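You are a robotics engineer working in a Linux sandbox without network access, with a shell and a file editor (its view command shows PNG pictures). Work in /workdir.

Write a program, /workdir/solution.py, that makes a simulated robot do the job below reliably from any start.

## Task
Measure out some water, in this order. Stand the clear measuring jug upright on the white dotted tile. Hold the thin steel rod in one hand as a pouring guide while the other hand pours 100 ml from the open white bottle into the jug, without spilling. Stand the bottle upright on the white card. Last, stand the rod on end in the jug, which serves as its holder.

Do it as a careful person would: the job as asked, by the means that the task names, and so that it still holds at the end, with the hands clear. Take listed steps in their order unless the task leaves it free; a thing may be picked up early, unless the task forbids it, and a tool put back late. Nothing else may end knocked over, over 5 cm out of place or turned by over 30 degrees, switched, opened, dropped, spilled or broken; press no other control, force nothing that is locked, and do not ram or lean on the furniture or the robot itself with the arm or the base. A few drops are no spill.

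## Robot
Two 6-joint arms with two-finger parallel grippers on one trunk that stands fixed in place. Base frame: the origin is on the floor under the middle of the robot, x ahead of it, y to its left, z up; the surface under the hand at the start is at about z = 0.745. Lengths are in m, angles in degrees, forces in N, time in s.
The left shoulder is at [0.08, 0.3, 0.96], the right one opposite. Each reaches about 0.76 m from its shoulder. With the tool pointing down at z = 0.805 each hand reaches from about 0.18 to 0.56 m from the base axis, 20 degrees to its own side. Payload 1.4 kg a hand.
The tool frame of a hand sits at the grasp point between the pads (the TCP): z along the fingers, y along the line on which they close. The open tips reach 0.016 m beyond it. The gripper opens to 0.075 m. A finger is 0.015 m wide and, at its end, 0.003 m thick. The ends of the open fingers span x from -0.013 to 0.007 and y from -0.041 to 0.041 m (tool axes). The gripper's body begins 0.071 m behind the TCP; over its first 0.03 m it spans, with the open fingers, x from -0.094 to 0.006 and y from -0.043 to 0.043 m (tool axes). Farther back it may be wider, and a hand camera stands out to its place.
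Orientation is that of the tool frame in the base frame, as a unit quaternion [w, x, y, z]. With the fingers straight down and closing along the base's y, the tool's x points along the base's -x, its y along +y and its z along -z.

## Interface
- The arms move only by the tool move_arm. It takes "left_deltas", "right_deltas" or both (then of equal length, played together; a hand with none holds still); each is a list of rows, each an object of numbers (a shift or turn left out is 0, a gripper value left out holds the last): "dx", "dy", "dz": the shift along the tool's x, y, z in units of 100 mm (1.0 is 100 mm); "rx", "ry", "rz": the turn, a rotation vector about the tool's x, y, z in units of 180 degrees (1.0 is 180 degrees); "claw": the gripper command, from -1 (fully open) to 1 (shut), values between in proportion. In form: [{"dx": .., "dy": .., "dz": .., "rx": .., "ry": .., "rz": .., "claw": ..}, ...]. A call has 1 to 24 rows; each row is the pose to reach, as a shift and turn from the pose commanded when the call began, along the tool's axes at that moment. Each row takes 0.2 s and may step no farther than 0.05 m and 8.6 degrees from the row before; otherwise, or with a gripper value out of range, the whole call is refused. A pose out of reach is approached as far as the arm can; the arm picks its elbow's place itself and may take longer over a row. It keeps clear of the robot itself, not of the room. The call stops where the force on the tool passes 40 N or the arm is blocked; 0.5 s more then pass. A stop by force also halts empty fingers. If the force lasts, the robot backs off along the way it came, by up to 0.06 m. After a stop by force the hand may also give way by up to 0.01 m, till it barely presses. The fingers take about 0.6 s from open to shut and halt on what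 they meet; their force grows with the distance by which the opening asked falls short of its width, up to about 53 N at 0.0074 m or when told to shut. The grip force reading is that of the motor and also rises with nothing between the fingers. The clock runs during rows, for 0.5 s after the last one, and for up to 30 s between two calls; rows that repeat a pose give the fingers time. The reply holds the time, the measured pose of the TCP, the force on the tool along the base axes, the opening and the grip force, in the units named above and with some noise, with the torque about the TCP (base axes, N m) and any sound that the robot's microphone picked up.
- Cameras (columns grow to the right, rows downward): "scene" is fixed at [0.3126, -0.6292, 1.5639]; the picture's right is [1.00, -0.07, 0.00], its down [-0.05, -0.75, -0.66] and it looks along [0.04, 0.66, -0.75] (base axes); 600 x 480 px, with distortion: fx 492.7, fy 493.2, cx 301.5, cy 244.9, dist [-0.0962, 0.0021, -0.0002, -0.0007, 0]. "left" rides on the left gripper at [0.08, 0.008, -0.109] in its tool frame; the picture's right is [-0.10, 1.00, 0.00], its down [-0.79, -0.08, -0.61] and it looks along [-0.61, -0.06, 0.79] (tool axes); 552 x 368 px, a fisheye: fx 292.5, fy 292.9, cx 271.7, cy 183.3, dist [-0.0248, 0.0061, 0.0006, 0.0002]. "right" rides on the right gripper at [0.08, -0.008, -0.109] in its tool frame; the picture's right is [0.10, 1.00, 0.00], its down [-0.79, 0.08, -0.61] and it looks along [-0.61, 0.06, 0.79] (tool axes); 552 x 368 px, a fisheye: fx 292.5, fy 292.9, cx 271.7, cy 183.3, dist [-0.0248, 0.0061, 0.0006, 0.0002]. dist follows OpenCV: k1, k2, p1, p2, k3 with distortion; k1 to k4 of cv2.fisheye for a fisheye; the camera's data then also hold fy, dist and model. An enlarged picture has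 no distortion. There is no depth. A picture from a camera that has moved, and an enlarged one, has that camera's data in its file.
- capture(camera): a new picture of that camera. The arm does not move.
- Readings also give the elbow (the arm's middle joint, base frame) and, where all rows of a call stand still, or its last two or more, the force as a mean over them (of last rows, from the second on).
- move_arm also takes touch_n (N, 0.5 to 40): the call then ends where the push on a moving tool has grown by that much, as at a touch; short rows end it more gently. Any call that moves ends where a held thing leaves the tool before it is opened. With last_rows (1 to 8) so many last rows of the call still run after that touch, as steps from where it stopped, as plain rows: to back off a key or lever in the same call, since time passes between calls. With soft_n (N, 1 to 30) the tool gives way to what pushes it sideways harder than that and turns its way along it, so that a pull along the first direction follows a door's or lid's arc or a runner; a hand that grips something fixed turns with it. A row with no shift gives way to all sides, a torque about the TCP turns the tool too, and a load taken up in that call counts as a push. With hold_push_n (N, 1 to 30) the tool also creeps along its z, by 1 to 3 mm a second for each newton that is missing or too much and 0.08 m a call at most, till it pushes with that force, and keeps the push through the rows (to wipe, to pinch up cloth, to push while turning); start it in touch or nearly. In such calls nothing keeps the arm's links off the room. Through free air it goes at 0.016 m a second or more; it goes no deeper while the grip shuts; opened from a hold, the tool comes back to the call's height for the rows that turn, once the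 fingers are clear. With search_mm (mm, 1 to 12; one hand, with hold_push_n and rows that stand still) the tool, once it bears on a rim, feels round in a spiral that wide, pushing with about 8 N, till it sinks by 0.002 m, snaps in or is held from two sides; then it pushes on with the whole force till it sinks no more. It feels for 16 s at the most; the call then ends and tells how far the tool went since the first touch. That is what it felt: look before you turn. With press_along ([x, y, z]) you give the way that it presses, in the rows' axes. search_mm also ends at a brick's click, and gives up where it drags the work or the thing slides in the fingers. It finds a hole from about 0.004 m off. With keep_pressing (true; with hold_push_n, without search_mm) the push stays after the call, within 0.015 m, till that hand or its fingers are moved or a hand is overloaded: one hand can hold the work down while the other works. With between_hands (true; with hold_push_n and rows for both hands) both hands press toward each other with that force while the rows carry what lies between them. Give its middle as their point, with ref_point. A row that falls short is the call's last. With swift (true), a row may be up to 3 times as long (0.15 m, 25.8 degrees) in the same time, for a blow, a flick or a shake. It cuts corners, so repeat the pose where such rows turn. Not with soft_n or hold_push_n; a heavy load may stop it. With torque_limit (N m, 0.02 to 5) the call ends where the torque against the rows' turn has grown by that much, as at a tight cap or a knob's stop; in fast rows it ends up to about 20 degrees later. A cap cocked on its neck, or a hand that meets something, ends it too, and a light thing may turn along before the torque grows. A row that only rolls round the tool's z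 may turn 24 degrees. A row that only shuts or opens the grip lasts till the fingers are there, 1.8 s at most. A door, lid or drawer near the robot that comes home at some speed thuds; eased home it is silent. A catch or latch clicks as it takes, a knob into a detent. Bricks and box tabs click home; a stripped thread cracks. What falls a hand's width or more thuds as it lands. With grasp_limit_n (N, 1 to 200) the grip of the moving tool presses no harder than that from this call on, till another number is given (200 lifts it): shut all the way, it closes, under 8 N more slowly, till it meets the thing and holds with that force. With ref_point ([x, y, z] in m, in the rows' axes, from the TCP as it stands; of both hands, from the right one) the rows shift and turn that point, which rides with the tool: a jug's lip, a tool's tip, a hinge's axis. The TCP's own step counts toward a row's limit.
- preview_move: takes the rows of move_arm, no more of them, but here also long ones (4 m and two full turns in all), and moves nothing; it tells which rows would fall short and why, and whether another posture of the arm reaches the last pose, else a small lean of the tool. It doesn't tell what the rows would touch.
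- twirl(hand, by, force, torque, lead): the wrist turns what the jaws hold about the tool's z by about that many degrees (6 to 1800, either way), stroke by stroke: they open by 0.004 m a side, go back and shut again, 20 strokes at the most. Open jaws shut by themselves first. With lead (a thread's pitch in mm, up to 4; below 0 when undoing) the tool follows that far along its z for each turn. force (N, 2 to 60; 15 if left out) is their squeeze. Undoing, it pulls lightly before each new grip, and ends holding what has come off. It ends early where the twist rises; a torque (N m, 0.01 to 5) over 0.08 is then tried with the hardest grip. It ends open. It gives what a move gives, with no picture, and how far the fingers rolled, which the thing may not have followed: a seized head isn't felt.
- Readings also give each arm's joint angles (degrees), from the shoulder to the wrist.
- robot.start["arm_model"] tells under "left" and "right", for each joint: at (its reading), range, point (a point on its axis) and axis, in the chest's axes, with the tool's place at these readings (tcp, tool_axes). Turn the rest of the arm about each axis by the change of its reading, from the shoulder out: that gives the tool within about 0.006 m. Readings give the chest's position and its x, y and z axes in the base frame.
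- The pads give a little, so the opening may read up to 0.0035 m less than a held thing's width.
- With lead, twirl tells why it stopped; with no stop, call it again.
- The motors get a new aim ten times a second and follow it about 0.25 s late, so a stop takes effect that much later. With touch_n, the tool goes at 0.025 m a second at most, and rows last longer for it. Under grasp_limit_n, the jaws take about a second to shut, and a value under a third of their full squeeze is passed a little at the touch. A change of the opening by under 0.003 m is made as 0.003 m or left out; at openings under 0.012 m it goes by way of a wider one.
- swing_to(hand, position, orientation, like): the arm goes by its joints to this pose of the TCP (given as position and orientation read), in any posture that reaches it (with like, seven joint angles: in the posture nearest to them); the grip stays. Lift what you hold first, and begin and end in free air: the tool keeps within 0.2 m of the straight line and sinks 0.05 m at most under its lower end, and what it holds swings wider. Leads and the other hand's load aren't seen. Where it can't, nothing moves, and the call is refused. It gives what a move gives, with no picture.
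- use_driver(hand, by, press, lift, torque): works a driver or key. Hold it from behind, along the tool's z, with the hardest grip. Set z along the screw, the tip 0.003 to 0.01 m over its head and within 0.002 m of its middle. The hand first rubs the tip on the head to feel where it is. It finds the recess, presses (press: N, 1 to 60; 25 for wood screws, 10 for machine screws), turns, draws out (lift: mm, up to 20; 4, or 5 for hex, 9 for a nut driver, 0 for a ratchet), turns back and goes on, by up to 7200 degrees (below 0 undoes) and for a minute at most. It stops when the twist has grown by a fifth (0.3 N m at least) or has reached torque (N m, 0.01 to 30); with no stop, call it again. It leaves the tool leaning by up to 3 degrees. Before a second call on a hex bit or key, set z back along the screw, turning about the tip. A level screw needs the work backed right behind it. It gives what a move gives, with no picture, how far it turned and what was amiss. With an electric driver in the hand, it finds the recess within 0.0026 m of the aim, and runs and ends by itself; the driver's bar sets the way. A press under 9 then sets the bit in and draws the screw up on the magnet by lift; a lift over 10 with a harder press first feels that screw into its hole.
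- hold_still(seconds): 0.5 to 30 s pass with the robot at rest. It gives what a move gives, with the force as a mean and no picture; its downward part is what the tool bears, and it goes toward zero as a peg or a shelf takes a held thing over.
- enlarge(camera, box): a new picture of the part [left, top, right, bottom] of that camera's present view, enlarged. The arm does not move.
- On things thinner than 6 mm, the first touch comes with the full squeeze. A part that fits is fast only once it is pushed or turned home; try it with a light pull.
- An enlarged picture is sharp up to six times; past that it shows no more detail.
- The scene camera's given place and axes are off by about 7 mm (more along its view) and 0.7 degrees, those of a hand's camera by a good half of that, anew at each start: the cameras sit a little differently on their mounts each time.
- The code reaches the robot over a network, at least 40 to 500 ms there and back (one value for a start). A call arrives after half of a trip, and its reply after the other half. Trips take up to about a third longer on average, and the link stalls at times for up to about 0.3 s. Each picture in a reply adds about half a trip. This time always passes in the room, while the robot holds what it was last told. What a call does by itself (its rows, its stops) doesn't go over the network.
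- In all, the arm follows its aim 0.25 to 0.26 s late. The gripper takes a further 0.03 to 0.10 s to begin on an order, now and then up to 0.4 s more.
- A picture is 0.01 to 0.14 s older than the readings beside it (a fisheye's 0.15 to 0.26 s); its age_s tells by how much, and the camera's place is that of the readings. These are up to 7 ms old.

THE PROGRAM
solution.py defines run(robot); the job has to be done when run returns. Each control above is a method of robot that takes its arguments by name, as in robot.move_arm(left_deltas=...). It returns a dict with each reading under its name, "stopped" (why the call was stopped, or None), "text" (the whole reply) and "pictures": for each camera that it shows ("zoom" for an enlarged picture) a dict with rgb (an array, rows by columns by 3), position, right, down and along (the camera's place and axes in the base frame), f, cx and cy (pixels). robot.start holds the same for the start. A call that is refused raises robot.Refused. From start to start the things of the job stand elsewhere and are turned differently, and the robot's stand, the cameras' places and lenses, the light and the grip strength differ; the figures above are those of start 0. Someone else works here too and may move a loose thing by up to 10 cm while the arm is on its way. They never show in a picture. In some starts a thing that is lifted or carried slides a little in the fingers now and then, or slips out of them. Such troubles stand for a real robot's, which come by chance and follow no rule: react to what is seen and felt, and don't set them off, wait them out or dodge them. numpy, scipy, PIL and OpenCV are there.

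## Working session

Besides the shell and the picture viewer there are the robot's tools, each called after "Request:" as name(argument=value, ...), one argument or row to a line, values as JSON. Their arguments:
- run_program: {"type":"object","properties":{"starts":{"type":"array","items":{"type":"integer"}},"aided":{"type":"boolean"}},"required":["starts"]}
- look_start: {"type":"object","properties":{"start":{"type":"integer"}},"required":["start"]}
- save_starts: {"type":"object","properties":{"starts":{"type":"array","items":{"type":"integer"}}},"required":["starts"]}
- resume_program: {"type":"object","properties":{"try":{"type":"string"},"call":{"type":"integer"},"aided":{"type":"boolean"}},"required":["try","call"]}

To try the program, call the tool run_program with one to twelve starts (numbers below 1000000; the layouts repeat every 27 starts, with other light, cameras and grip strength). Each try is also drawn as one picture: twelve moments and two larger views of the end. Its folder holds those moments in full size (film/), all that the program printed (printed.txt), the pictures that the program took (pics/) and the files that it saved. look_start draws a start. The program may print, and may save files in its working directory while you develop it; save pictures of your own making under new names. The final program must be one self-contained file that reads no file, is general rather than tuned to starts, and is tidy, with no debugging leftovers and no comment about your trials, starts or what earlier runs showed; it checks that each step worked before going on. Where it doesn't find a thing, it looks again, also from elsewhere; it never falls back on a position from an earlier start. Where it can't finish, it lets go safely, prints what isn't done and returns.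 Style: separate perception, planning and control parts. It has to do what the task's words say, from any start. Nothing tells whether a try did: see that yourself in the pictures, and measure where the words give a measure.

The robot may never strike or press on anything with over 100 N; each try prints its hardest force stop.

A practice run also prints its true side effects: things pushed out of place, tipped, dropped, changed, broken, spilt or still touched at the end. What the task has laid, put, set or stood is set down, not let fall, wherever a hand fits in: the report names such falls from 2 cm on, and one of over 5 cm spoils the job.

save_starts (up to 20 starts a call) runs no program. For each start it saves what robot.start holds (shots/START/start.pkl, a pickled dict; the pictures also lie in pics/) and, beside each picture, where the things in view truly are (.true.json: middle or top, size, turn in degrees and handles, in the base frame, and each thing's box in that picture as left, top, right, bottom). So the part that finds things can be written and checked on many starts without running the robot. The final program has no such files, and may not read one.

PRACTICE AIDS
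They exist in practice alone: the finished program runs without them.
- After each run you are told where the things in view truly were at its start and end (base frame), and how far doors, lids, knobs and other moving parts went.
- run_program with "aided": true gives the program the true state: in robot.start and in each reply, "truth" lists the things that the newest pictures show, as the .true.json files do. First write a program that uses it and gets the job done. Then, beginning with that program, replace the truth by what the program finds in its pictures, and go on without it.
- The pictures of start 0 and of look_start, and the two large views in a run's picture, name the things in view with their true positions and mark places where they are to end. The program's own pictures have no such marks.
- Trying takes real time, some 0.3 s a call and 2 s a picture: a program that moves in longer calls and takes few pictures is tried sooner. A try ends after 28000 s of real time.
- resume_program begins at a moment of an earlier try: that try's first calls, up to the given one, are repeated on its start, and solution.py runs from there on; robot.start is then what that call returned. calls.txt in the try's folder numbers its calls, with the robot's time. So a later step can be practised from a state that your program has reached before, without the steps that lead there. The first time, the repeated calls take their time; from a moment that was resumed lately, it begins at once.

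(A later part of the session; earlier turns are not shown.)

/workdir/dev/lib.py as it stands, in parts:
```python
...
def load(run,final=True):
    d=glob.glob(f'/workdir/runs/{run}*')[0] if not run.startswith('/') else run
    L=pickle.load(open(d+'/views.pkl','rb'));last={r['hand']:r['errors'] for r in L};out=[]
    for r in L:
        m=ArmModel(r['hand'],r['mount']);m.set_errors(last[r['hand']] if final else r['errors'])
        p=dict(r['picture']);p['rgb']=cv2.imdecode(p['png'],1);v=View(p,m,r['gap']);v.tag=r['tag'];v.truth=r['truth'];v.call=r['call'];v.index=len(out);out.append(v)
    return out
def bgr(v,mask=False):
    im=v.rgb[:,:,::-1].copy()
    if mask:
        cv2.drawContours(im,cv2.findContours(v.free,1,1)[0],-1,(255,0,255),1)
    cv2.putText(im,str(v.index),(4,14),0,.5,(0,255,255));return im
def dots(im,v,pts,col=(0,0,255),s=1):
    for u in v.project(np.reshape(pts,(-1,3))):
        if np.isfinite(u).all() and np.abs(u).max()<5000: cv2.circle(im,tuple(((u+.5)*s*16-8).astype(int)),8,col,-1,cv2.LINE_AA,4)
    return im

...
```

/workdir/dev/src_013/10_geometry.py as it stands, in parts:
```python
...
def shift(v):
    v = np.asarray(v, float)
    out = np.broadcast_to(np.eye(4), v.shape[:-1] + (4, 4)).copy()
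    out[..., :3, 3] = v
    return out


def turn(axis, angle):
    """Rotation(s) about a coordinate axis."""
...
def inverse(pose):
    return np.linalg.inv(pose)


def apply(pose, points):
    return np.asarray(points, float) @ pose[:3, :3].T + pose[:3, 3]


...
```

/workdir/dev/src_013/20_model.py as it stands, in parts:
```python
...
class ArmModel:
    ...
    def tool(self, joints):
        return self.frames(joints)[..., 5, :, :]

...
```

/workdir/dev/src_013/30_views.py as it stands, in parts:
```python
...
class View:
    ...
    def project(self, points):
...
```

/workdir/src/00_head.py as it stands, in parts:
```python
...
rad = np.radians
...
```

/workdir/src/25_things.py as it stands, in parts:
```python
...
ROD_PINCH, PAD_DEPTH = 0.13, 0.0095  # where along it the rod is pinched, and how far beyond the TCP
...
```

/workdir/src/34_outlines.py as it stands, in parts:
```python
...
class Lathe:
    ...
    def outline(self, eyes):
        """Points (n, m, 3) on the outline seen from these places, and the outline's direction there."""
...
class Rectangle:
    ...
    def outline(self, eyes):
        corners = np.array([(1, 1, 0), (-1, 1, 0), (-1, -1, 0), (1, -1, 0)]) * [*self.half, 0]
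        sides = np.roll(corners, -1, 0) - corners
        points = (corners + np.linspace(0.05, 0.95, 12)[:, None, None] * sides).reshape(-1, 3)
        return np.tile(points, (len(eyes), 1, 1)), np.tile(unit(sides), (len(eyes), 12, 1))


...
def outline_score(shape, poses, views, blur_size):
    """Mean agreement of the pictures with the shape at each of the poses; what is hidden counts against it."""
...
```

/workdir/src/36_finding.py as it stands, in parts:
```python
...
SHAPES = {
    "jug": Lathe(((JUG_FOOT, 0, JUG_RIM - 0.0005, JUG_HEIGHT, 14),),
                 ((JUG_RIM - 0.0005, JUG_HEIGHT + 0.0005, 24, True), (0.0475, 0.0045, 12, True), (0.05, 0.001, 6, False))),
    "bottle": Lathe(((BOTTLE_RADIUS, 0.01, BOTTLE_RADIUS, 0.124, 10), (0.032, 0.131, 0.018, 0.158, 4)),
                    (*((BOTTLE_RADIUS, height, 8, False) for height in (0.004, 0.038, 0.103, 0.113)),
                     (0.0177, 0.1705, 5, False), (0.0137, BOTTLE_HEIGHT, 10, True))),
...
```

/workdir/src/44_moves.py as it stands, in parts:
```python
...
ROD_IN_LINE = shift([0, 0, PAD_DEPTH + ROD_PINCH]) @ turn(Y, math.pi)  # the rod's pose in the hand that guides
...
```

```bash
cd /workdir/dev; head -c 900 ../runs/018_start8/printed.txt; grep -n "in hand rod" ../runs/014_start*/printed.txt | cut -c12-150 | head -50; cat > r1.py <<'EOF'
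from lib import *
ims=[]
for run,idx in (('014_start0',(112,125,204)),('014_start4',(176,188,200)),('014_start15',(298,311))):
    V=load(run)
    for i in idx:
        v=V[i];angles=np.arange(-20,16,2.5)
        P=np.array([v.tool@shift([0,0,PAD_DEPTH])@turn(Y,rad(a))@shift([0,0,-PAD_DEPTH])@ROD_IN_LINE for a in angles])
        print(run,i,(100*outline_score(SHAPES['rod'],P,[v],.0007)).round().astype(int))
        im=cv2.resize(bgr(v,True),None,fx=4,fy=4,interpolation=cv2.INTER_CUBIC);p=v.tool@ROD_IN_LINE
        pts=apply(p,SHAPES['rod'].outline(apply(inverse(p),v.eye)[None])[0][0]);dots(im,v,pts,s=4)
        c=(v.project(apply(p,[0,0,.07]))*4).astype(int);ims.append(im[c[1]-200:c[1]+260,c[0]-75:c[0]+75])
cv2.imwrite('/tmp/m.png',np.hstack(ims))
EOF
python3 r1.py
```

```text
goal [50, -29, 135, 66, 34, -2]
    ['stopped', 'text', 'time', "right joints allow a turn about the tool's z of", 'truth', 'pictures'] ["right joints allow a turn about the tool's z of: [90.0, 0.0]"] [50.3, -29.5, 0.0, 134.8, 65.1, 56.1, -1.2]
  dev [array([0.001, 0.008, 0.008]), array([-0.002, -0.001, -0.001])]
     ["right joints allow a turn about the tool's z of: [160.0, -90.0]"] [-7.9, -14.7, 0.0, 111.2, 72.1, 84.2, -27.3]
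  back dev [array([-0.006,  0.001, -0.004]), array([0.002, 0.001, 0.   ])]
goal [50, -29, 145, 76, 34, -2]
     ["right hand out of reach, approached as far as the arm can: row 8 (row 8: the arm would meet the robot's body; short by 0.027 m and 5.0 degrees)", "right joints allow a turn about the tool's z of: [0.0, -90.0]"] [28.7, -24.5, 0.0, 132.4, 75.0, 66.3, -11.3]
  dev [array([-0.022,  0.291,  0.203]), array([-0.105, -0.006, -0.015])]
     ["right joints allo_start0/printed.txt:41:[246 t376 v112] in hand rod 0.43 change [-9.1 -1.1 -0.3] [ 0.4 -4.  -0. ] err [-7.  1.  5.] yaw 98/96 tilt 52.0/80
_start0/printed.txt:55:[279 t431 v125] in hand rod 0.38 change [-14.4  -2.   -1.8] [ 0.5 -6.4 -0. ] err [6. 6. 2.] yaw 124/108 tilt 30.0/12
_start0/printed.txt:80:[463 t686 v204] in hand rod 0.45 change [-21.   -1.2  -5.7] [ 0.8 -9.6 -0. ] err [14. 13. -1.] yaw 129/100 tilt 31.6
_start0/printed.txt:82:[475 t701 v210] in hand rod 0.38 change [36.1  2.4  8.6] [-1.  15.7  0.1] err [-3. -0.  1.] yaw 96/98 tilt 16.7/81
_start1/printed.txt:35:[176 t310 v75] in hand rod 0.56 change [ 7.4  0.5 -0.2] [-0.   3.3 -0. ] err [ 1. -2.  2.] yaw -80/-81 tilt 51.5/39
_start1/printed.txt:49:[205 t371 v88] in hand rod 0.46 change [ 0.7  0.  -0.1] [-0.4  0.3  0. ] err [-1.  4.  5.] yaw 91/92 tilt 40.6/71
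_start1/printed.txt:78:[508 t822 v225] in hand rod 0.53 change [-2.8  0.3  0.1] [-0.1 -1.2  0. ] err [-1.  4.  5.] yaw 94/95 tilt 41.3/72
_start1/printed.txt:80:[518 t842 v230] in hand rod 0.38 change [ 0.7 -0.3  7.5] [ 0.4  1.3 -0. ] err [1. 1. 1.] yaw -171/-170 tilt 38.8/131
_start15/printed.txt:60:[352 t544 v150] in hand rod 0.32 change [-56.5  -0.7 -12.9] [  1.  -25.8   0. ] err [  4.  15. -52.] yaw -120/-117 
_start15/printed.txt:70:[377 t590 v156] in hand rod 0.42 change [-8.8  0.3 -0.3] [-0.3 -3.9  0. ] err [-1.  4.  6.] yaw -120/-119 tilt 51.7
_start15/printed.txt:84:[409 t647 v169] in hand rod 0.36 change [-3.5  1.  -0.3] [-0.1 -1.5  0. ] err [ 3.  7. -3.] yaw 122/124 tilt 39.5/5
_start15/printed.txt:110:[693 t1049 v298] in hand rod 0.31 change [-27.2   1.6  -5.6] [ -0.8 -12.3   0. ] err [ 9. 14. -4.] yaw 138/124 til
_start15/printed.txt:112:[705 t1068 v304] in hand rod 0.37 change [25.5 -1.1  4. ] [-0.7  9.4 -0.4] err [-1. -2.  3.] yaw 122/122 tilt 23.0
_start15/printed.txt:117:[719 t1092 v311] in hand rod 0.38 change [4.1 2.5 0.3] [-0.6  1.8 -0.1] err [ 0. -1.  3.] yaw 127/123 tilt 22.1/11
_start15/printed.txt:119:[728 t1107 v316] in hand rod 0.37 change [-2.6 -0.7  1.1] [ 0.4 -1.9  0.1] err [ 0. -1.  2.] yaw 104/104 tilt 21.5
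_start21/printed.txt:32:[167 t350 v77] in hand rod 0.49 change [-4.6 -0.3 -0.1] [-0.5 -2.   0. ] err [-0.  4.  2.] yaw 83/82 tilt 50.3/39
_start21/printed.txt:46:[196 t417 v90] in hand rod 0.45 change [1.6 1.6 0. ] [-0.6  0.7 -0. ] err [-2.  3.  4.] yaw 137/139 tilt 40.0/101
_start21/printed.txt:80:[392 t822 v173] in hand rod 0.48 change [-1.2 -1.3 -0. ] [ 0.  -0.5  0. ] err [-1.  3.  5.] yaw 139/140 tilt 41.8/1
_start21/printed.txt:86:[408 t855 v181] in hand rod 0.47 change [0.3 0.1 0. ] [-0.3  0.1 -0. ] err [-1.  2.  5.] yaw 138/140 tilt 41.5/100
_start4/printed.txt:35:[185 t306 v76] in hand rod 0.46 change [-9.4  2.3 -0.4] [-1.  -4.1  0. ] err [ 0. -9. -2.] yaw -82/-80 tilt 44.0/40
_start4/printed.txt:49:[214 t359 v89] in hand rod 0.51 change [18.3 -1.2  0. ] [ 0.8  8.1 -0.1] err [-2. -0.  4.] yaw 129/130 tilt 19.2/88
_start4/printed.txt:76:[388 t603 v164] in hand rod 0.48 change [-42.2  -2.4  -4. ] [  0.5 -18.8   0. ] err [ 7. 15.  8.] yaw -161/152 tilt 
_start4/printed.txt:78:[398 t625 v169] in hand rod 0.42 change [38.4  2.6  8.1] [-0.7 17.8 -0.1] err [-1. -3.  2.] yaw 81/78 tilt 22.2/111
_start4/printed.txt:83:[411 t649 v176] in hand rod 0.45 change [-31.8  -2.5  -2.6] [  0.9 -13.7   0.1] err [ -4. -14.   9.] yaw 79/78 tilt 
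_start4/printed.txt:85:[421 t668 v181] in hand rod 0.43 change [36.8  1.   0.7] [-0.3 16.3  0.1] err [-1. -3.  3.] yaw 151/151 tilt 14.2/10
_start4/printed.txt:90:[434 t690 v188] in hand rod 0.51 change [-45.5  -1.1  -4.4] [  0.4 -19.9  -0.1] err [ 14. -11.  12.] yaw 150/150 til
_start4/printed.txt:92:[444 t708 v193] in hand rod 0.45 change [45.4  1.8  6.3] [-0.6 20.1  0. ] err [ 1. -1.  1.] yaw -177/-178 tilt 20.2/
_start4/printed.txt:97:[458 t734 v200] in hand rod 0.45 change [-39.3  -1.1  -2.9] [  0.9 -16.9  -0.1] err [17. -1. 10.] yaw -180/-178 tilt
_start4/printed.txt:99:[468 t751 v205] in hand rod 0.37 change [39.8  0.6  3.9] [-0.5 16.9  0.2] err [ 1. -1.  1.] yaw -178/-178 tilt 23.3/
_start4/printed.txt:104:[481 t771 v212] in hand rod 0.46 change [-4.9 -0.8  0.3] [ 0.4 -2.1 -0.1] err [ 4. -1.  1.] yaw -179/-178 tilt 25.4
_start4/printed.txt:106:[491 t789 v217] in hand rod 0.47 change [ 4.8  0.6 -1.2] [-0.5  2.1  0.1] err [-2. -0. -1.] yaw 180/180 tilt 32.1/6
_start8/printed.txt:37:[338 t558 v159] in hand rod 0.52 change [-3.  -1.9 -0. ] [ 0.4 -1.3  0. ] err [ 3. -1.  1.] yaw 143/144 tilt 49.2/42
_start8/printed.txt:51:[364 t610 v172] in hand rod 0.36 change [1.9 1.3 0. ] [0.1 0.8 0. ] err [-2. -1.  2.] yaw 111/112 tilt 33.3/108
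_start8/printed.txt:76:[556 t908 v255] in hand rod 0.46 change [-0.4 -0.4 -0. ] [-0.3 -0.2 -0. ] err [-0. -0.  3.] yaw 112/113 tilt 33.4/10
_start8/printed.txt:78:[566 t928 v260] in hand rod 0.32 change [3.2 1.2 1.7] [-1.   0.3 -0. ] err [-2.  2. -1.] yaw 121/121 tilt 41.7/56
014_start0 112 [ 9 12 12  7 10 14 32 37 22  4  9  3  6  6  3]
014_start0 125 [27 30 29 26 26 26 22 22 35 15 17 22 11  9  8]
014_start0 204 [32 36 36 34 33 33 33 38 42 17 13 18 11 10 11]
014_start4 176 [23 36 36 42 42 37 33 33 35 44 33 29 19 12 14]
014_start4 188 [39 44 48 47 46 46 36 34 37 56 45 28 25  9  8]
014_start4 200 [31 38 41 42 36 28 27 27 27 35 34 19 19  5 10]
014_start15 298 [19 15 13 16 21 22 16 15  3 11  7 12  5  2  1]
014_start15 311 [13 13 21 28 23 26 18 12 12  3  3  3  2 12 12]
```

View /tmp/m.png

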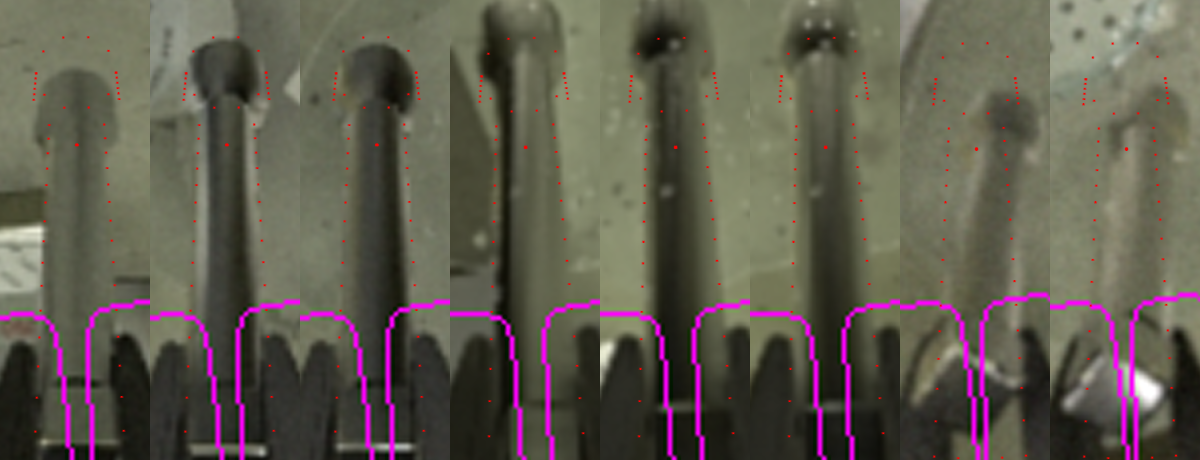

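```bash
cd /workdir/dev; cat > r2.py <<'EOF'
from lib import *
ims=[]
for run,idx in (('014_start0',(124,127)),('014_start4',(88,91)),('014_start21',(89,92))):
    V=load(run)
    for i in idx: ims.append(cv2.resize(bgr(V[i]),(450,300)))
cv2.imwrite('/tmp/m.png',np.vstack([np.hstack(ims[0::2]),np.hstack(ims[1::2])]))
EOF
python3 r2.py;  cut -c1-200 ../runs/014_start15/printed.txt | sed -n 1,100p
```

```text
[96 t114 v51] calibrate 19 1.1 0.7
[96 t114 v51] tile [-0.0021  0.0026  0.    ] err [0. 0. 8.] yaw -83/-83 tilt 0.0/0
[96 t114 v51] find bottle 26 0.60 err [ 1. -0.  0.] yaw 0/164 tilt 0.0/0
[96 t114 v51] find card 26 0.71 err [1. 0. 1.] yaw 29/-151 tilt 0.0/0
[96 t114 v51] find rod 26 0.44 err [-0.  2. -2.] yaw -96/-96 tilt 91.6/0
[96 t114 v51] find jug 26 0.27 err [18. 13.  1.] yaw 0/-108 tilt 0.0/0
[96 t114 v51]   turn 0.24 err [-1. -0.  1.] yaw -106/-108 tilt 0.0/0
[96 t114 v51] == done get_bearings
[110 t155 v59] find jug 6 0.31 err [18. 16.  1.] yaw 0/-107 tilt 0.0/0
[110 t155 v59]   turn 0.21 err [-0.  2.  1.] yaw -105/-107 tilt 0.0/0
[119 t167 v65] find jug 6 0.43 err [-1.  2.  1.] yaw -105/-107 tilt 0.0/0
[119 t167 v65]   turn 0.34 err [-2.  3.  1.] yaw -108/-107 tilt 0.0/0
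[121 t171 v65] grip left (0.035,) 0.035 0.2 [-1.1, 2.5, 0.0]
[123 t177 v66] find jug 1 0.35 err [19. 19.  1.] yaw 0/-107 tilt 0.0/0
[123 t177 v66] still there jug True
[126 t182 v66] grip left (0, 200) 0.0068 55.0 [-1.7, 0.9, 1.6]
[128 t183 v67] in hand jug 0.38 change [-4.3  0.2  4.4] [-4.2 -0.6 -2.3] err [12.  6.  4.] yaw -104/-113 tilt 2.9/2
[132 t193 v69] tile [-0.0021  0.0026  0.    ] err [-2.  1.  8.] yaw -83/-83 tilt 0.0/0
[134 t197 v70] in hand jug 0.24 change [ 3.8 -0.2 -3.2] [ 3.9 -0.   2.6] err [-1. -8.  2.] yaw 168/164 tilt 1.8/2
[143 t210 v70] grip left (0.035,) 0.0346 0.0 [0.0, -0.1, 0.4]
[156 t232 v76] find jug 6 0.38 err [-1. -1.  0.] yaw 172/170 tilt 0.0/0
[156 t232 v76]   turn 0.18 err [-1. -1.  0.] yaw 172/170 tilt 0.0/0
[158 t236 v76] == done stand_jug
[165 t241 v80] find rod 4 0.19 err [ 44. -83.  -2.] yaw -61/-96 tilt 91.6/0
[177 t261 v84] find rod 4 0.40 err [  27. -487.   -2.] yaw -76/-96 tilt 91.6/0
[184 t269 v88] find rod 4 0.32 err [  12. -395.   -2.] yaw -179/-96 tilt 91.6/0
[193 t284 v92] find rod 4 0.25 err [  -3. -291.   -2.] yaw -87/-96 tilt 91.6/0
[208 t309 v96] find rod 4 0.35 err [ -37. -266.   -2.] yaw -89/-96 tilt 91.6/0
[216 t319 v101] find rod 4 0.33 err [ 183. -432.   -2.] yaw -88/-96 tilt 91.6/0
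Trouble in pouring the water along the rod: the rod is not where it seemed to be.
[225 t327 v105] find rod 4 0.23 err [  67. -534.   -2.] yaw -3/-96 tilt 91.6/0
Trouble in pouring the water along the rod: move_arm stopped in row 12 (left hand): the arm was blocked (forearm on something outside); the commanded pose is now the measured one.
[240 t356 v109] find rod 4 0.31 err [ 119. -493.   -2.] yaw -73/-96 tilt 91.6/0
[252 t374 v115] find rod 4 0.21 err [ 120. -348.   -2.] yaw -7/-96 tilt 91.6/0
[265 t401 v119] find rod 4 0.34 err [ 1.  7. -2.] yaw -98/-96 tilt 91.6/0
[271 t409 v123] find rod 4 0.49 err [-2. -0. -2.] yaw -96/-96 tilt 91.6/0
[271 t409 v123] rod shift True
[272 t413 v123] grip left (0.03,) 0.0296 0.0 [0.1, 1.3, -0.8]
[274 t416 v124] find rod 1 0.45 err [-1. -1. -2.] yaw -95/-96 tilt 91.6/0
[274 t416 v124] still there rod True
[279 t424 v124] grip left (0, 200) 0.0106 54.8 [-0.7, 0.2, 1.8]
Trouble in pouring the water along the rod: move_arm stopped in row 9 (left hand): the held thing left the tool; the commanded pose is now the measured one.
[281 t429 v124] grip left (0.03,) 0.03 0.2 [-0.8, 0.6, 0.1]
[290 t441 v128] find rod 4 0.43 err [-3.  3.  0.] yaw -109/-107 tilt 91.6/90
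[296 t449 v132] find rod 4 0.48 err [-0. -0.  0.] yaw -107/-107 tilt 91.6/90
[296 t449 v132] rod shift True
[297 t453 v132] grip left (0.03,) 0.03 0.1 [-2.8, -1.5, 0.0]
[299 t457 v133] find rod 1 0.50 err [ 141. -145.    0.] yaw -14/-107 tilt 91.6/90
[299 t457 v133] still there rod False
[305 t465 v137] find rod 4 0.47 err [-0. -1.  0.] yaw -107/-107 tilt 91.6/90
[310 t476 v137] grip left (0, 200) 0.0103 55.0 [-1.7, 1.2, 1.5]
[317 t486 v137] grip left (0.03,) 0.03 0.1 [-0.6, -0.1, 2.8]
[326 t497 v142] find rod 4 0.50 err [-2.  0.  0.] yaw -119/-118 tilt 91.6/90
[327 t500 v142] grip left (0.03,) 0.03 0.1 [-2.1, -1.4, 2.1]
[329 t504 v143] find rod 1 0.51 err [ 149. -210.    0.] yaw 161/-118 tilt 91.6/90
[329 t504 v143] still there rod False
[341 t517 v149] find rod 4 0.50 err [-3.  1.  0.] yaw -120/-118 tilt 91.6/90
[347 t535 v149] grip left (0, 1.5) 0.0106 24.7 [-1.5, 1.6, 4.9]
[350 t543 v149] grip left (0,) 0.0103 49.7 [0.6, -1.0, -0.6]
[352 t544 v150] in hand rod 0.32 change [-56.5  -0.7 -12.9] [  1.  -25.8   0. ] err [  4.  15. -52.] yaw -120/-117 tilt 73.7/98
[355 t548 v150] grip left (0, 1.5) 0.0106 4.3 [0.6, 0.1, -0.2]
[357 t555 v150] grip left (0.03,) 0.0296 0.2 [1.0, 1.3, 5.5]
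Trouble in pouring the water along the rod: the rod did not swing into line.
[366 t569 v154] find rod 4 0.44 err [-3.  1.  0.] yaw -120/-118 tilt 91.6/140
[367 t572 v154] grip left (0.03,) 0.03 0.1 [2.9, -0.8, 0.4]
[369 t575 v155] find rod 1 0.42 err [-4. -2.  0.] yaw -119/-118 tilt 91.6/140
[369 t575 v155] still there rod True
[372 t582 v155] grip left (0, 1.5) 0.011 6.2 [-0.7, -0.3, 2.3]
[375 t589 v155] grip left (0,) 0.0099 54.8 [1.1, -1.0, -2.2]
[377 t590 v156] in hand rod 0.42 change [-8.8  0.3 -0.3] [-0.3 -3.9  0. ] err [-1.  4.  6.] yaw -120/-119 tilt 51.7/130
[377 t590 v156] == done take_rod
[383 t599 v160] find card 4 0.73 err [1. 1. 1.] yaw 29/-151 tilt 0.0/0
[389 t607 v164] find bottle 4 0.61 err [0. 1. 0.] yaw 0/164 tilt 0.0/0
[390 t613 v164] grip right (0.075,) 0.0749 0.1 [1.2, -1.2, 0.0]
[393 t622 v165] find bottle 1 0.49 err [ 2. -0.  0.] yaw 0/164 tilt 0.0/0
[393 t622 v165] still there bottle True
[402 t634 v165] grip right (0, 200) 0.0657 55.0 [0.5, 0.8, -0.2]
[404 t635 v166] in hand bottle 0.31 change [-1.   1.6  1.9] [-0.2 -2.   0.5] err [ 2. -0.  1.] yaw -1/163 tilt 2.5/3
[404 t635 v166] == done take_bottle
[404 t635 v166] pour bearing 120 back -0.012 slant 42 bottle 117.0 -0.9
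[406 t645 v167] find jug 1 0.41 err [ 1. -0.  0.] yaw 172/170 tilt 0.0/0
[406 t645 v167] still there jug True
[408 t647 v168] in hand bottle 0.33 change [ 0.4 -0.1 -0.5] [ 0.   0.3 -0. ] err [0. 1. 1.] yaw 119/174 tilt 3.3/5
[409 t647 v169] in hand rod 0.36 change [-3.5  1.  -0.3] [-0.1 -1.5  0. ] err [ 3.  7. -3.] yaw 122/124 tilt 39.5/54
[412 t652 v169] == done line_up
[419 t661 v171] in hand bottle 0.25 change [-14.4   0.3  13.2] [ 0.1 -9.4 -0. ] err [-1.  5.  3.] yaw 120/-174 tilt 43.7/51
[420 t661 v172] gauge usable 33
[423 t668 v173] level tilt 65.8 0.7 ml ['1.4/0.015']
[426 t672 v174] level tilt 71.6 -1.0 ml ['-1.0/0.025']
[429 t676 v175] level tilt 75.0 -1.1 ml ['-1.6/0.020']
[432 t680 v176] level tilt 77.3 2.0 ml ['2.0/0.022']
[453 t708 v186] level tilt 79.4 18.0 ml ['3.2/0.157', '15.7/0.239', '31.9/0.087', '18.1/0.095', '24.1/0.030', '25.1/0.028', '19.6/0.028', '17.2/0.028', '16.2/0.021', '18.8/0.027']
[478 t742 v198] level tilt 81.3 54.9 ml ['57.2/0.368', '65.7/0.532', '53.5/0.050', '56.3/0.037', '53.2/0.038', '57.3/0.034', '53.3/0.023', '50.3/0.028', '54.4/0.025', '53.4/0.031', '55.9/0.022', '55.3
[489 t757 v203] level tilt 82.7 73.3 ml ['70.8/0.044', '73.2/0.030', '73.4/0.029', '68.6/0.022', '73.3/0.023']
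[514 t791 v215] level tilt 83.5 88.0 ml ['82.6/0.080', '90.2/0.042', '91.5/0.063', '91.0/0.025', '84.2/0.027', '88.8/0.029', '86.7/0.029', '85.3/0.032', '88.0/0.019', '88.8/0.029', '84.0/0.028', '88.0
[529 t812 v222] level tilt 83.9 93.6 ml ['98.1/0.051', '101.4/0.034', '95.8/0.036', '92.8/0.026', '95.0/0.025', '91.6/0.028', '94.4/0.028']
[554 t845 v234] level tilt 84.1 93.2 ml ['94.4/0.033', '96.0/0.021', '96.9/0.025', '92.5/0.032', '93.1/0.030', '93.1/0.036', '93.6/0.030', '92.5/0.025', '92.3/0.036', '95.6/0.023', '92.3/0.026', '94.1
[579 t879 v246] level tilt 84.3 92.1 ml ['93.6/0.033', '90.1/0.023', '91.5/0.032', '97.2/0.023', '90.2/0.042', '94.1/0.030', '93.5/0.028', '92.0/0.022', '92.5/0.038', '93.1/0.029', '91.6/0.028', '90.3
[604 t913 v258] level tilt 84.6 91.6 ml ['90.6/0.038', '92.2/0.029', '92.8/0.041', '92.5/0.036', '89.9/0.027', '91.5/0.038', '91.7/0.034', '94.5/0.027', '92.9/0.030', '92.2/0.041', '91.1/0.036', '91.0
[629 t947 v270] level tilt 84.8 103.1 ml ['105.9/0.072', '111.6/0.068', '106.3/0.036', '104.4/0.042', '101.3/0.026', '105.7/0.029', '101.2/0.024', '103.1/0.046', '102.3/0.029', '101.6/0.023', '104.0/0
```

View /tmp/m.png

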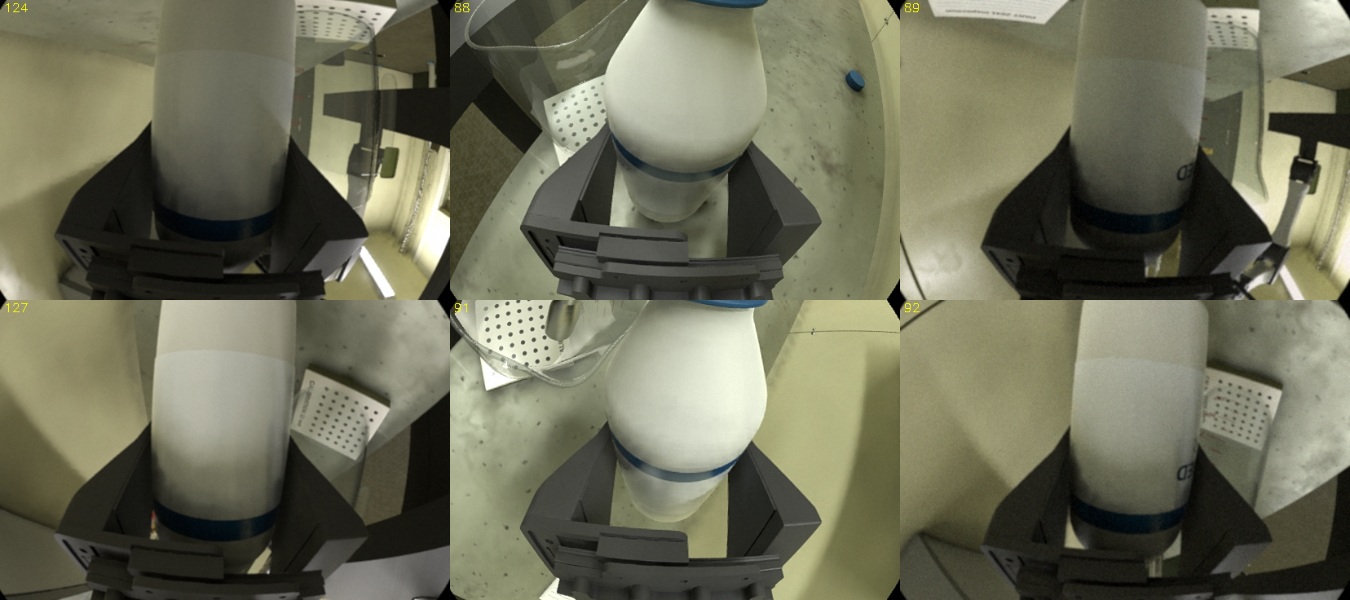

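```bash
cd /workdir && wc -l src/*.py dev/rec.py && cat mk.sh && cat src/00_head.py src/10_geometry.py src/20_model.py
```

```text
    22 src/00_head.py
   117 src/10_geometry.py
   136 src/20_model.py
    85 src/25_things.py
   107 src/30_views.py
   108 src/32_tile.py
    94 src/34_outlines.py
   217 src/36_finding.py
    74 src/38_water.py
   232 src/40_planning.py
   260 src/44_moves.py
   162 src/50_control.py
   294 src/54_cell.py
   309 src/60_task.py
    67 dev/rec.py
  2284 total
#!/bin/bash
# usage: mk.sh [extra files...]  -> solution.py (dev build with recorder)
cd /workdir; cat src/[0-6]*.py "$@" dev/rec.py > solution.py; python3 -c "import ast;ast.parse(open('solution.py').read())"
"""Measure 100 ml of water into a jug, with a steel rod as a pouring guide.

Parts: geometry, arm model, perception, planning, control, and the job itself.
Lengths are in metres and angles in radians; poses are 4 x 4 matrices in the base frame.
"""
import math
from dataclasses import dataclass, field

import cv2
import numpy as np
from scipy import ndimage
from scipy.optimize import least_squares
from scipy.spatial.transform import Rotation

rad = np.radians
RANDOM = np.random.default_rng(0)


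class Trouble(Exception):
    """A step did not work out."""


# ======================================================================================
# Geometry
# ======================================================================================

UP = np.array([0.0, 0.0, 1.0])
X, Y, Z = 0, 1, 2


def norm(v):
    return np.linalg.norm(v, axis=-1)


def unit(v):
    v = np.asarray(v, float)
    return v / np.maximum(norm(v), 1e-12)[..., None]


def wrap(angle):
    return (angle + math.pi) % (2 * math.pi) - math.pi


def heading(angle):
    """Level unit vector(s) at this angle from the x axis."""
    return np.stack([np.cos(angle), np.sin(angle), np.zeros_like(angle, float)], -1)


def shift(v):
    v = np.asarray(v, float)
    out = np.broadcast_to(np.eye(4), v.shape[:-1] + (4, 4)).copy()
    out[..., :3, 3] = v
    return out


def turn(axis, angle):
    """Rotation(s) about a coordinate axis."""
    out = np.broadcast_to(np.eye(4), np.shape(angle) + (4, 4)).copy()
    j, k = (axis + 1) % 3, (axis + 2) % 3
    out[..., j, j] = out[..., k, k] = np.cos(angle)
    out[..., k, j] = np.sin(angle)
    out[..., j, k] = -np.sin(angle)
    return out


def twist(rotation_vector, translation=(0.0, 0.0, 0.0)):
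    out = shift(translation)
    out[..., :3, :3] = Rotation.from_rotvec(np.array(rotation_vector, float)).as_matrix()
    return out


def rotation_vector(pose):
    return Rotation.from_matrix(pose[..., :3, :3]).as_rotvec()


def yaw_of(pose):
    return math.atan2(pose[1, 0], pose[0, 0])


def tilt_of(pose):
    """Angle of the pose's z axis from the vertical."""
    return np.arccos(np.clip(pose[..., 2, 2], -1, 1))


def raised(pose, height):
    return shift(height * UP) @ pose


def backed(pose, distance):
    return pose @ shift(-distance * UP)


def inverse(pose):
    return np.linalg.inv(pose)


def apply(pose, points):
    return np.asarray(points, float) @ pose[:3, :3].T + pose[:3, 3]


def difference(a, b):
    """Turn and shift that take pose b to pose a, along the base axes."""
    return rotation_vector(a @ inverse(b)), a[..., :3, 3] - b[..., :3, 3]


def blend(a, b, share):
    (spin, way), share = difference(b, a), np.asarray(share)[..., None]
    out = twist(spin * share, 0 * way * share) @ a
    out[..., :3, 3] = a[..., :3, 3] + way * share
    return out


def line(a, b, step=0.01, swing=rad(3)):
    """Poses along the straight way from a to b, without a itself."""
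    spin, way = difference(b, a)
    count = max(1, math.ceil(max(norm(way) / step, norm(spin) / swing)))
    return blend(a, b, np.arange(1, count + 1) / count)


def polyline(poses, step=0.01, swing=rad(3)):
    return np.concatenate([line(a, b, step, swing) for a, b in zip(poses, poses[1:])])


def grid(*axes):
    """All combinations of the given values, one flat array for each axis."""
    return [a.ravel() for a in np.meshgrid(*axes, indexing="ij")]


def ring(centre, radius, count=24):
    return np.asarray(centre, float) + radius * heading(np.arange(count) * 2 * math.pi / count)


def sheet(pose, reach, step):
    """Square array of points in the xy plane of this pose."""
    ticks = np.arange(-round(reach / step), round(reach / step) + 1) * step
    x, y = np.meshgrid(ticks, ticks)
    return apply(pose, np.stack([x, y, 0 * x], -1))


# ======================================================================================
# Arm model
# ======================================================================================

SIDES = {"left": 1, "right": -1}
FULL_GAP = 0.075
# Joints: base yaw, shoulder, elbow, wrist pitch, wrist yaw, roll.
JOINT_PLACES = np.array([[0, 0, 0], [0.02, 0, 0], [0, 0, 0.264], [0.245, 0, 0.06], [0.074, 0, 0], [0, 0, 0]])
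JOINT_AXES = (Z, Y, Y, Y, Z, X)
JOINT_ZEROS = np.array([0, 0, math.pi / 2, 0, 0, 0])
# The limits keep away from the stretched elbow and from the wrist's singular posture.
JOINT_LOW = rad([-140, -84, 34, -85, -77, -116])
JOINT_HIGH = rad([140, 114, 171, 85, 77, 116])
FLANGE_TO_TOOL = turn(Y, math.pi / 2) @ shift([0.044, 0, 0.1663])
LINK_MASSES = ((1, (0, 0, 0.13), 1.4), (2, (0.12, 0, 0.055), 1.0), (3, (0.06, 0, 0.05), 0.45),
               (4, (0, 0, 0), 0.4), (5, (-0.044, 0, -0.1), 0.7))
JOINT_FLEX = rad([0, 0.036, 0, 0.39, 0, 0])  # per N m
JOINT_PLAY = rad([0, 0.21, 0.2, 0.12, 0.17, 0])
# Expected size of the errors: base turn and shift, joint zeros, camera turn and shift.
ERROR_SIZES = np.r_[rad([0.3, 1, 0.6]), 0.014, 0.004, 0.004, rad([0.1, 0.6, 0.8, 3, 2, 3]),
                    rad([0.3, 0.3, 0.3]), 0.003, 0.003, 0.005]


def tool_pose(position, azimuth, pitch, roll=0.0):
    """Tool that points towards the azimuth, pitched down; at roll 0 its camera is on the lower side."""
    return shift(position) @ turn(Z, azimuth) @ turn(Y, pitch) @ turn(X, roll) @ turn(Y, math.pi / 2)


def link_frames(base, joints):
    """Frames of the six links, the last being the tool: (..., 6, 4, 4)."""
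    joints = np.asarray(joints) - JOINT_ZEROS
    frames, frame = [], base
    for i in range(6):
        frame = frame @ shift(JOINT_PLACES[i]) @ turn(JOINT_AXES[i], joints[..., i])
        frames.append(frame)
    frames[-1] = frames[-1] @ FLANGE_TO_TOOL
    return np.stack(frames, -3)


def solve_joints(base, tool):
    """Closed-form inverse kinematics with the elbow up; NaN where the arm is too short."""
    flange = inverse(base) @ tool @ inverse(FLANGE_TO_TOOL)
    yaw = np.arctan2(flange[..., 1, 3], flange[..., 0, 3])
    flange = turn(Z, -yaw) @ flange
    pitch = np.arctan2(-flange[..., 2, 0], flange[..., 0, 0])
    wrist_yaw = np.arcsin(np.clip(flange[..., 1, 0], -1, 1))
    rest = turn(Z, -wrist_yaw) @ turn(Y, -pitch) @ flange
    roll = np.arctan2(rest[..., 2, 1], rest[..., 1, 1])
    out = flange[..., 0, 3] - JOINT_PLACES[1, 0] - JOINT_PLACES[4, 0] * np.cos(pitch)
    high = flange[..., 2, 3] + JOINT_PLACES[4, 0] * np.sin(pitch)
    upper, fore = norm(JOINT_PLACES[2]), norm(JOINT_PLACES[3])
    cosine = (out ** 2 + high ** 2 - upper ** 2 - fore ** 2) / (2 * upper * fore)
    bend = np.arccos(np.where(np.abs(cosine) <= 1, cosine, np.nan))
    shoulder = np.arctan2(out, high) - np.arctan2(fore * np.sin(bend), upper + fore * np.cos(bend))
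    elbow = bend + math.atan2(JOINT_PLACES[3, 2], JOINT_PLACES[3, 0])
    return np.stack([yaw, shoulder, elbow, wrap(pitch - shoulder - elbow + math.pi / 2), wrist_yaw, roll], -1)


class ArmModel:
    """Relates what an arm reads to where it truly is."""

    def __init__(self, name, camera_mount):
        self.name = name
        self.read_base = shift([0.06, 0.3 * SIDES[name], 0.96])
        self.read_mount = camera_mount
        self.set_errors(np.zeros(len(ERROR_SIZES)))

    def set_errors(self, errors):
        self.errors = errors
        self.base = self.read_base @ twist(errors[0:3], errors[3:6])
        self.zeros = errors[6:12]
        self.mount = self.read_mount @ twist(errors[12:15], errors[15:18])

    def sag(self, joints):
        frames = link_frames(self.read_base, joints)
        torque = np.zeros(np.shape(joints))
        for link, centre, mass in LINK_MASSES:
            place = frames[..., link, :3, :3] @ np.array(centre, float) + frames[..., link, :3, 3]
            for i in range(1, min(link, 4) + 1):
                moment = np.cross(place - frames[..., i, :3, 3], -9.81 * mass * UP)
                torque[..., i] += (moment * frames[..., i, :3, JOINT_AXES[i]]).sum(-1)
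        return JOINT_FLEX * torque + JOINT_PLAY * np.tanh(torque / 0.08)

    def true_joints(self, read_tool):
        joints = solve_joints(self.read_base, read_tool)
        return joints + self.zeros + self.sag(joints)

    def read_tool(self, joints):
        joints = joints - self.zeros
        return link_frames(self.read_base, joints - self.sag(joints))[..., 5, :, :]

    def frames(self, joints):
        return link_frames(self.base, joints)

    def tool(self, joints):
        return self.frames(joints)[..., 5, :, :]

    def solve(self, tool):
        return solve_joints(self.base, tool)

    def slack(self, joints):
        """Angle left to the nearest joint limit; negative if out of reach."""
        joints = joints - self.zeros
        return np.nan_to_num(np.minimum(joints - JOINT_LOW, JOINT_HIGH - joints).min(-1), nan=-1.0)


def calibrate(models, sightings):
    """Fit the arms' errors to sightings of the tile's dots, each a view and the pose found in it.

    Returns the pose of the dots, up to a half turn, and each sighting's misfit.
    """
    first = sightings[0][1]
    joints, in_camera = [], []
    for view, pose in sightings:
        read = solve_joints(view.model.read_base, view.read_tool)
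        joints.append(read + view.model.sag(read))
        in_camera.append(inverse(view.pose) @ pose @ turn(Z, 0.0 if pose[:3, 0] @ first[:3, 0] > 0 else math.pi))
    joints, in_camera = np.array(joints), np.array(in_camera)

    def dots_pose(values):
        return shift([values[-3], values[-2], TILE_TOP]) @ turn(Z, values[-1])

    def misfits(values):
        rows = np.zeros((len(sightings), 6))
        for model, errors in zip(models, values[:-3].reshape(len(models), -1)):
            model.set_errors(errors * ERROR_SIZES)
            own = np.array([view.model is model for view, _ in sightings])
            spin, way = difference(model.tool(joints[own] + model.zeros) @ model.mount @ in_camera[own], dots_pose(values))
            rows[own] = np.c_[spin / rad(0.13), way / 0.0007]
        return rows

    guess = np.r_[np.zeros(len(ERROR_SIZES) * len(models)), first[:2, 3], yaw_of(first)]
    values = least_squares(lambda v: np.r_[misfits(v).ravel(), v[:-3]], guess, x_scale="jac").x
    return dots_pose(values), np.sqrt((misfits(values) ** 2).mean(1))
```

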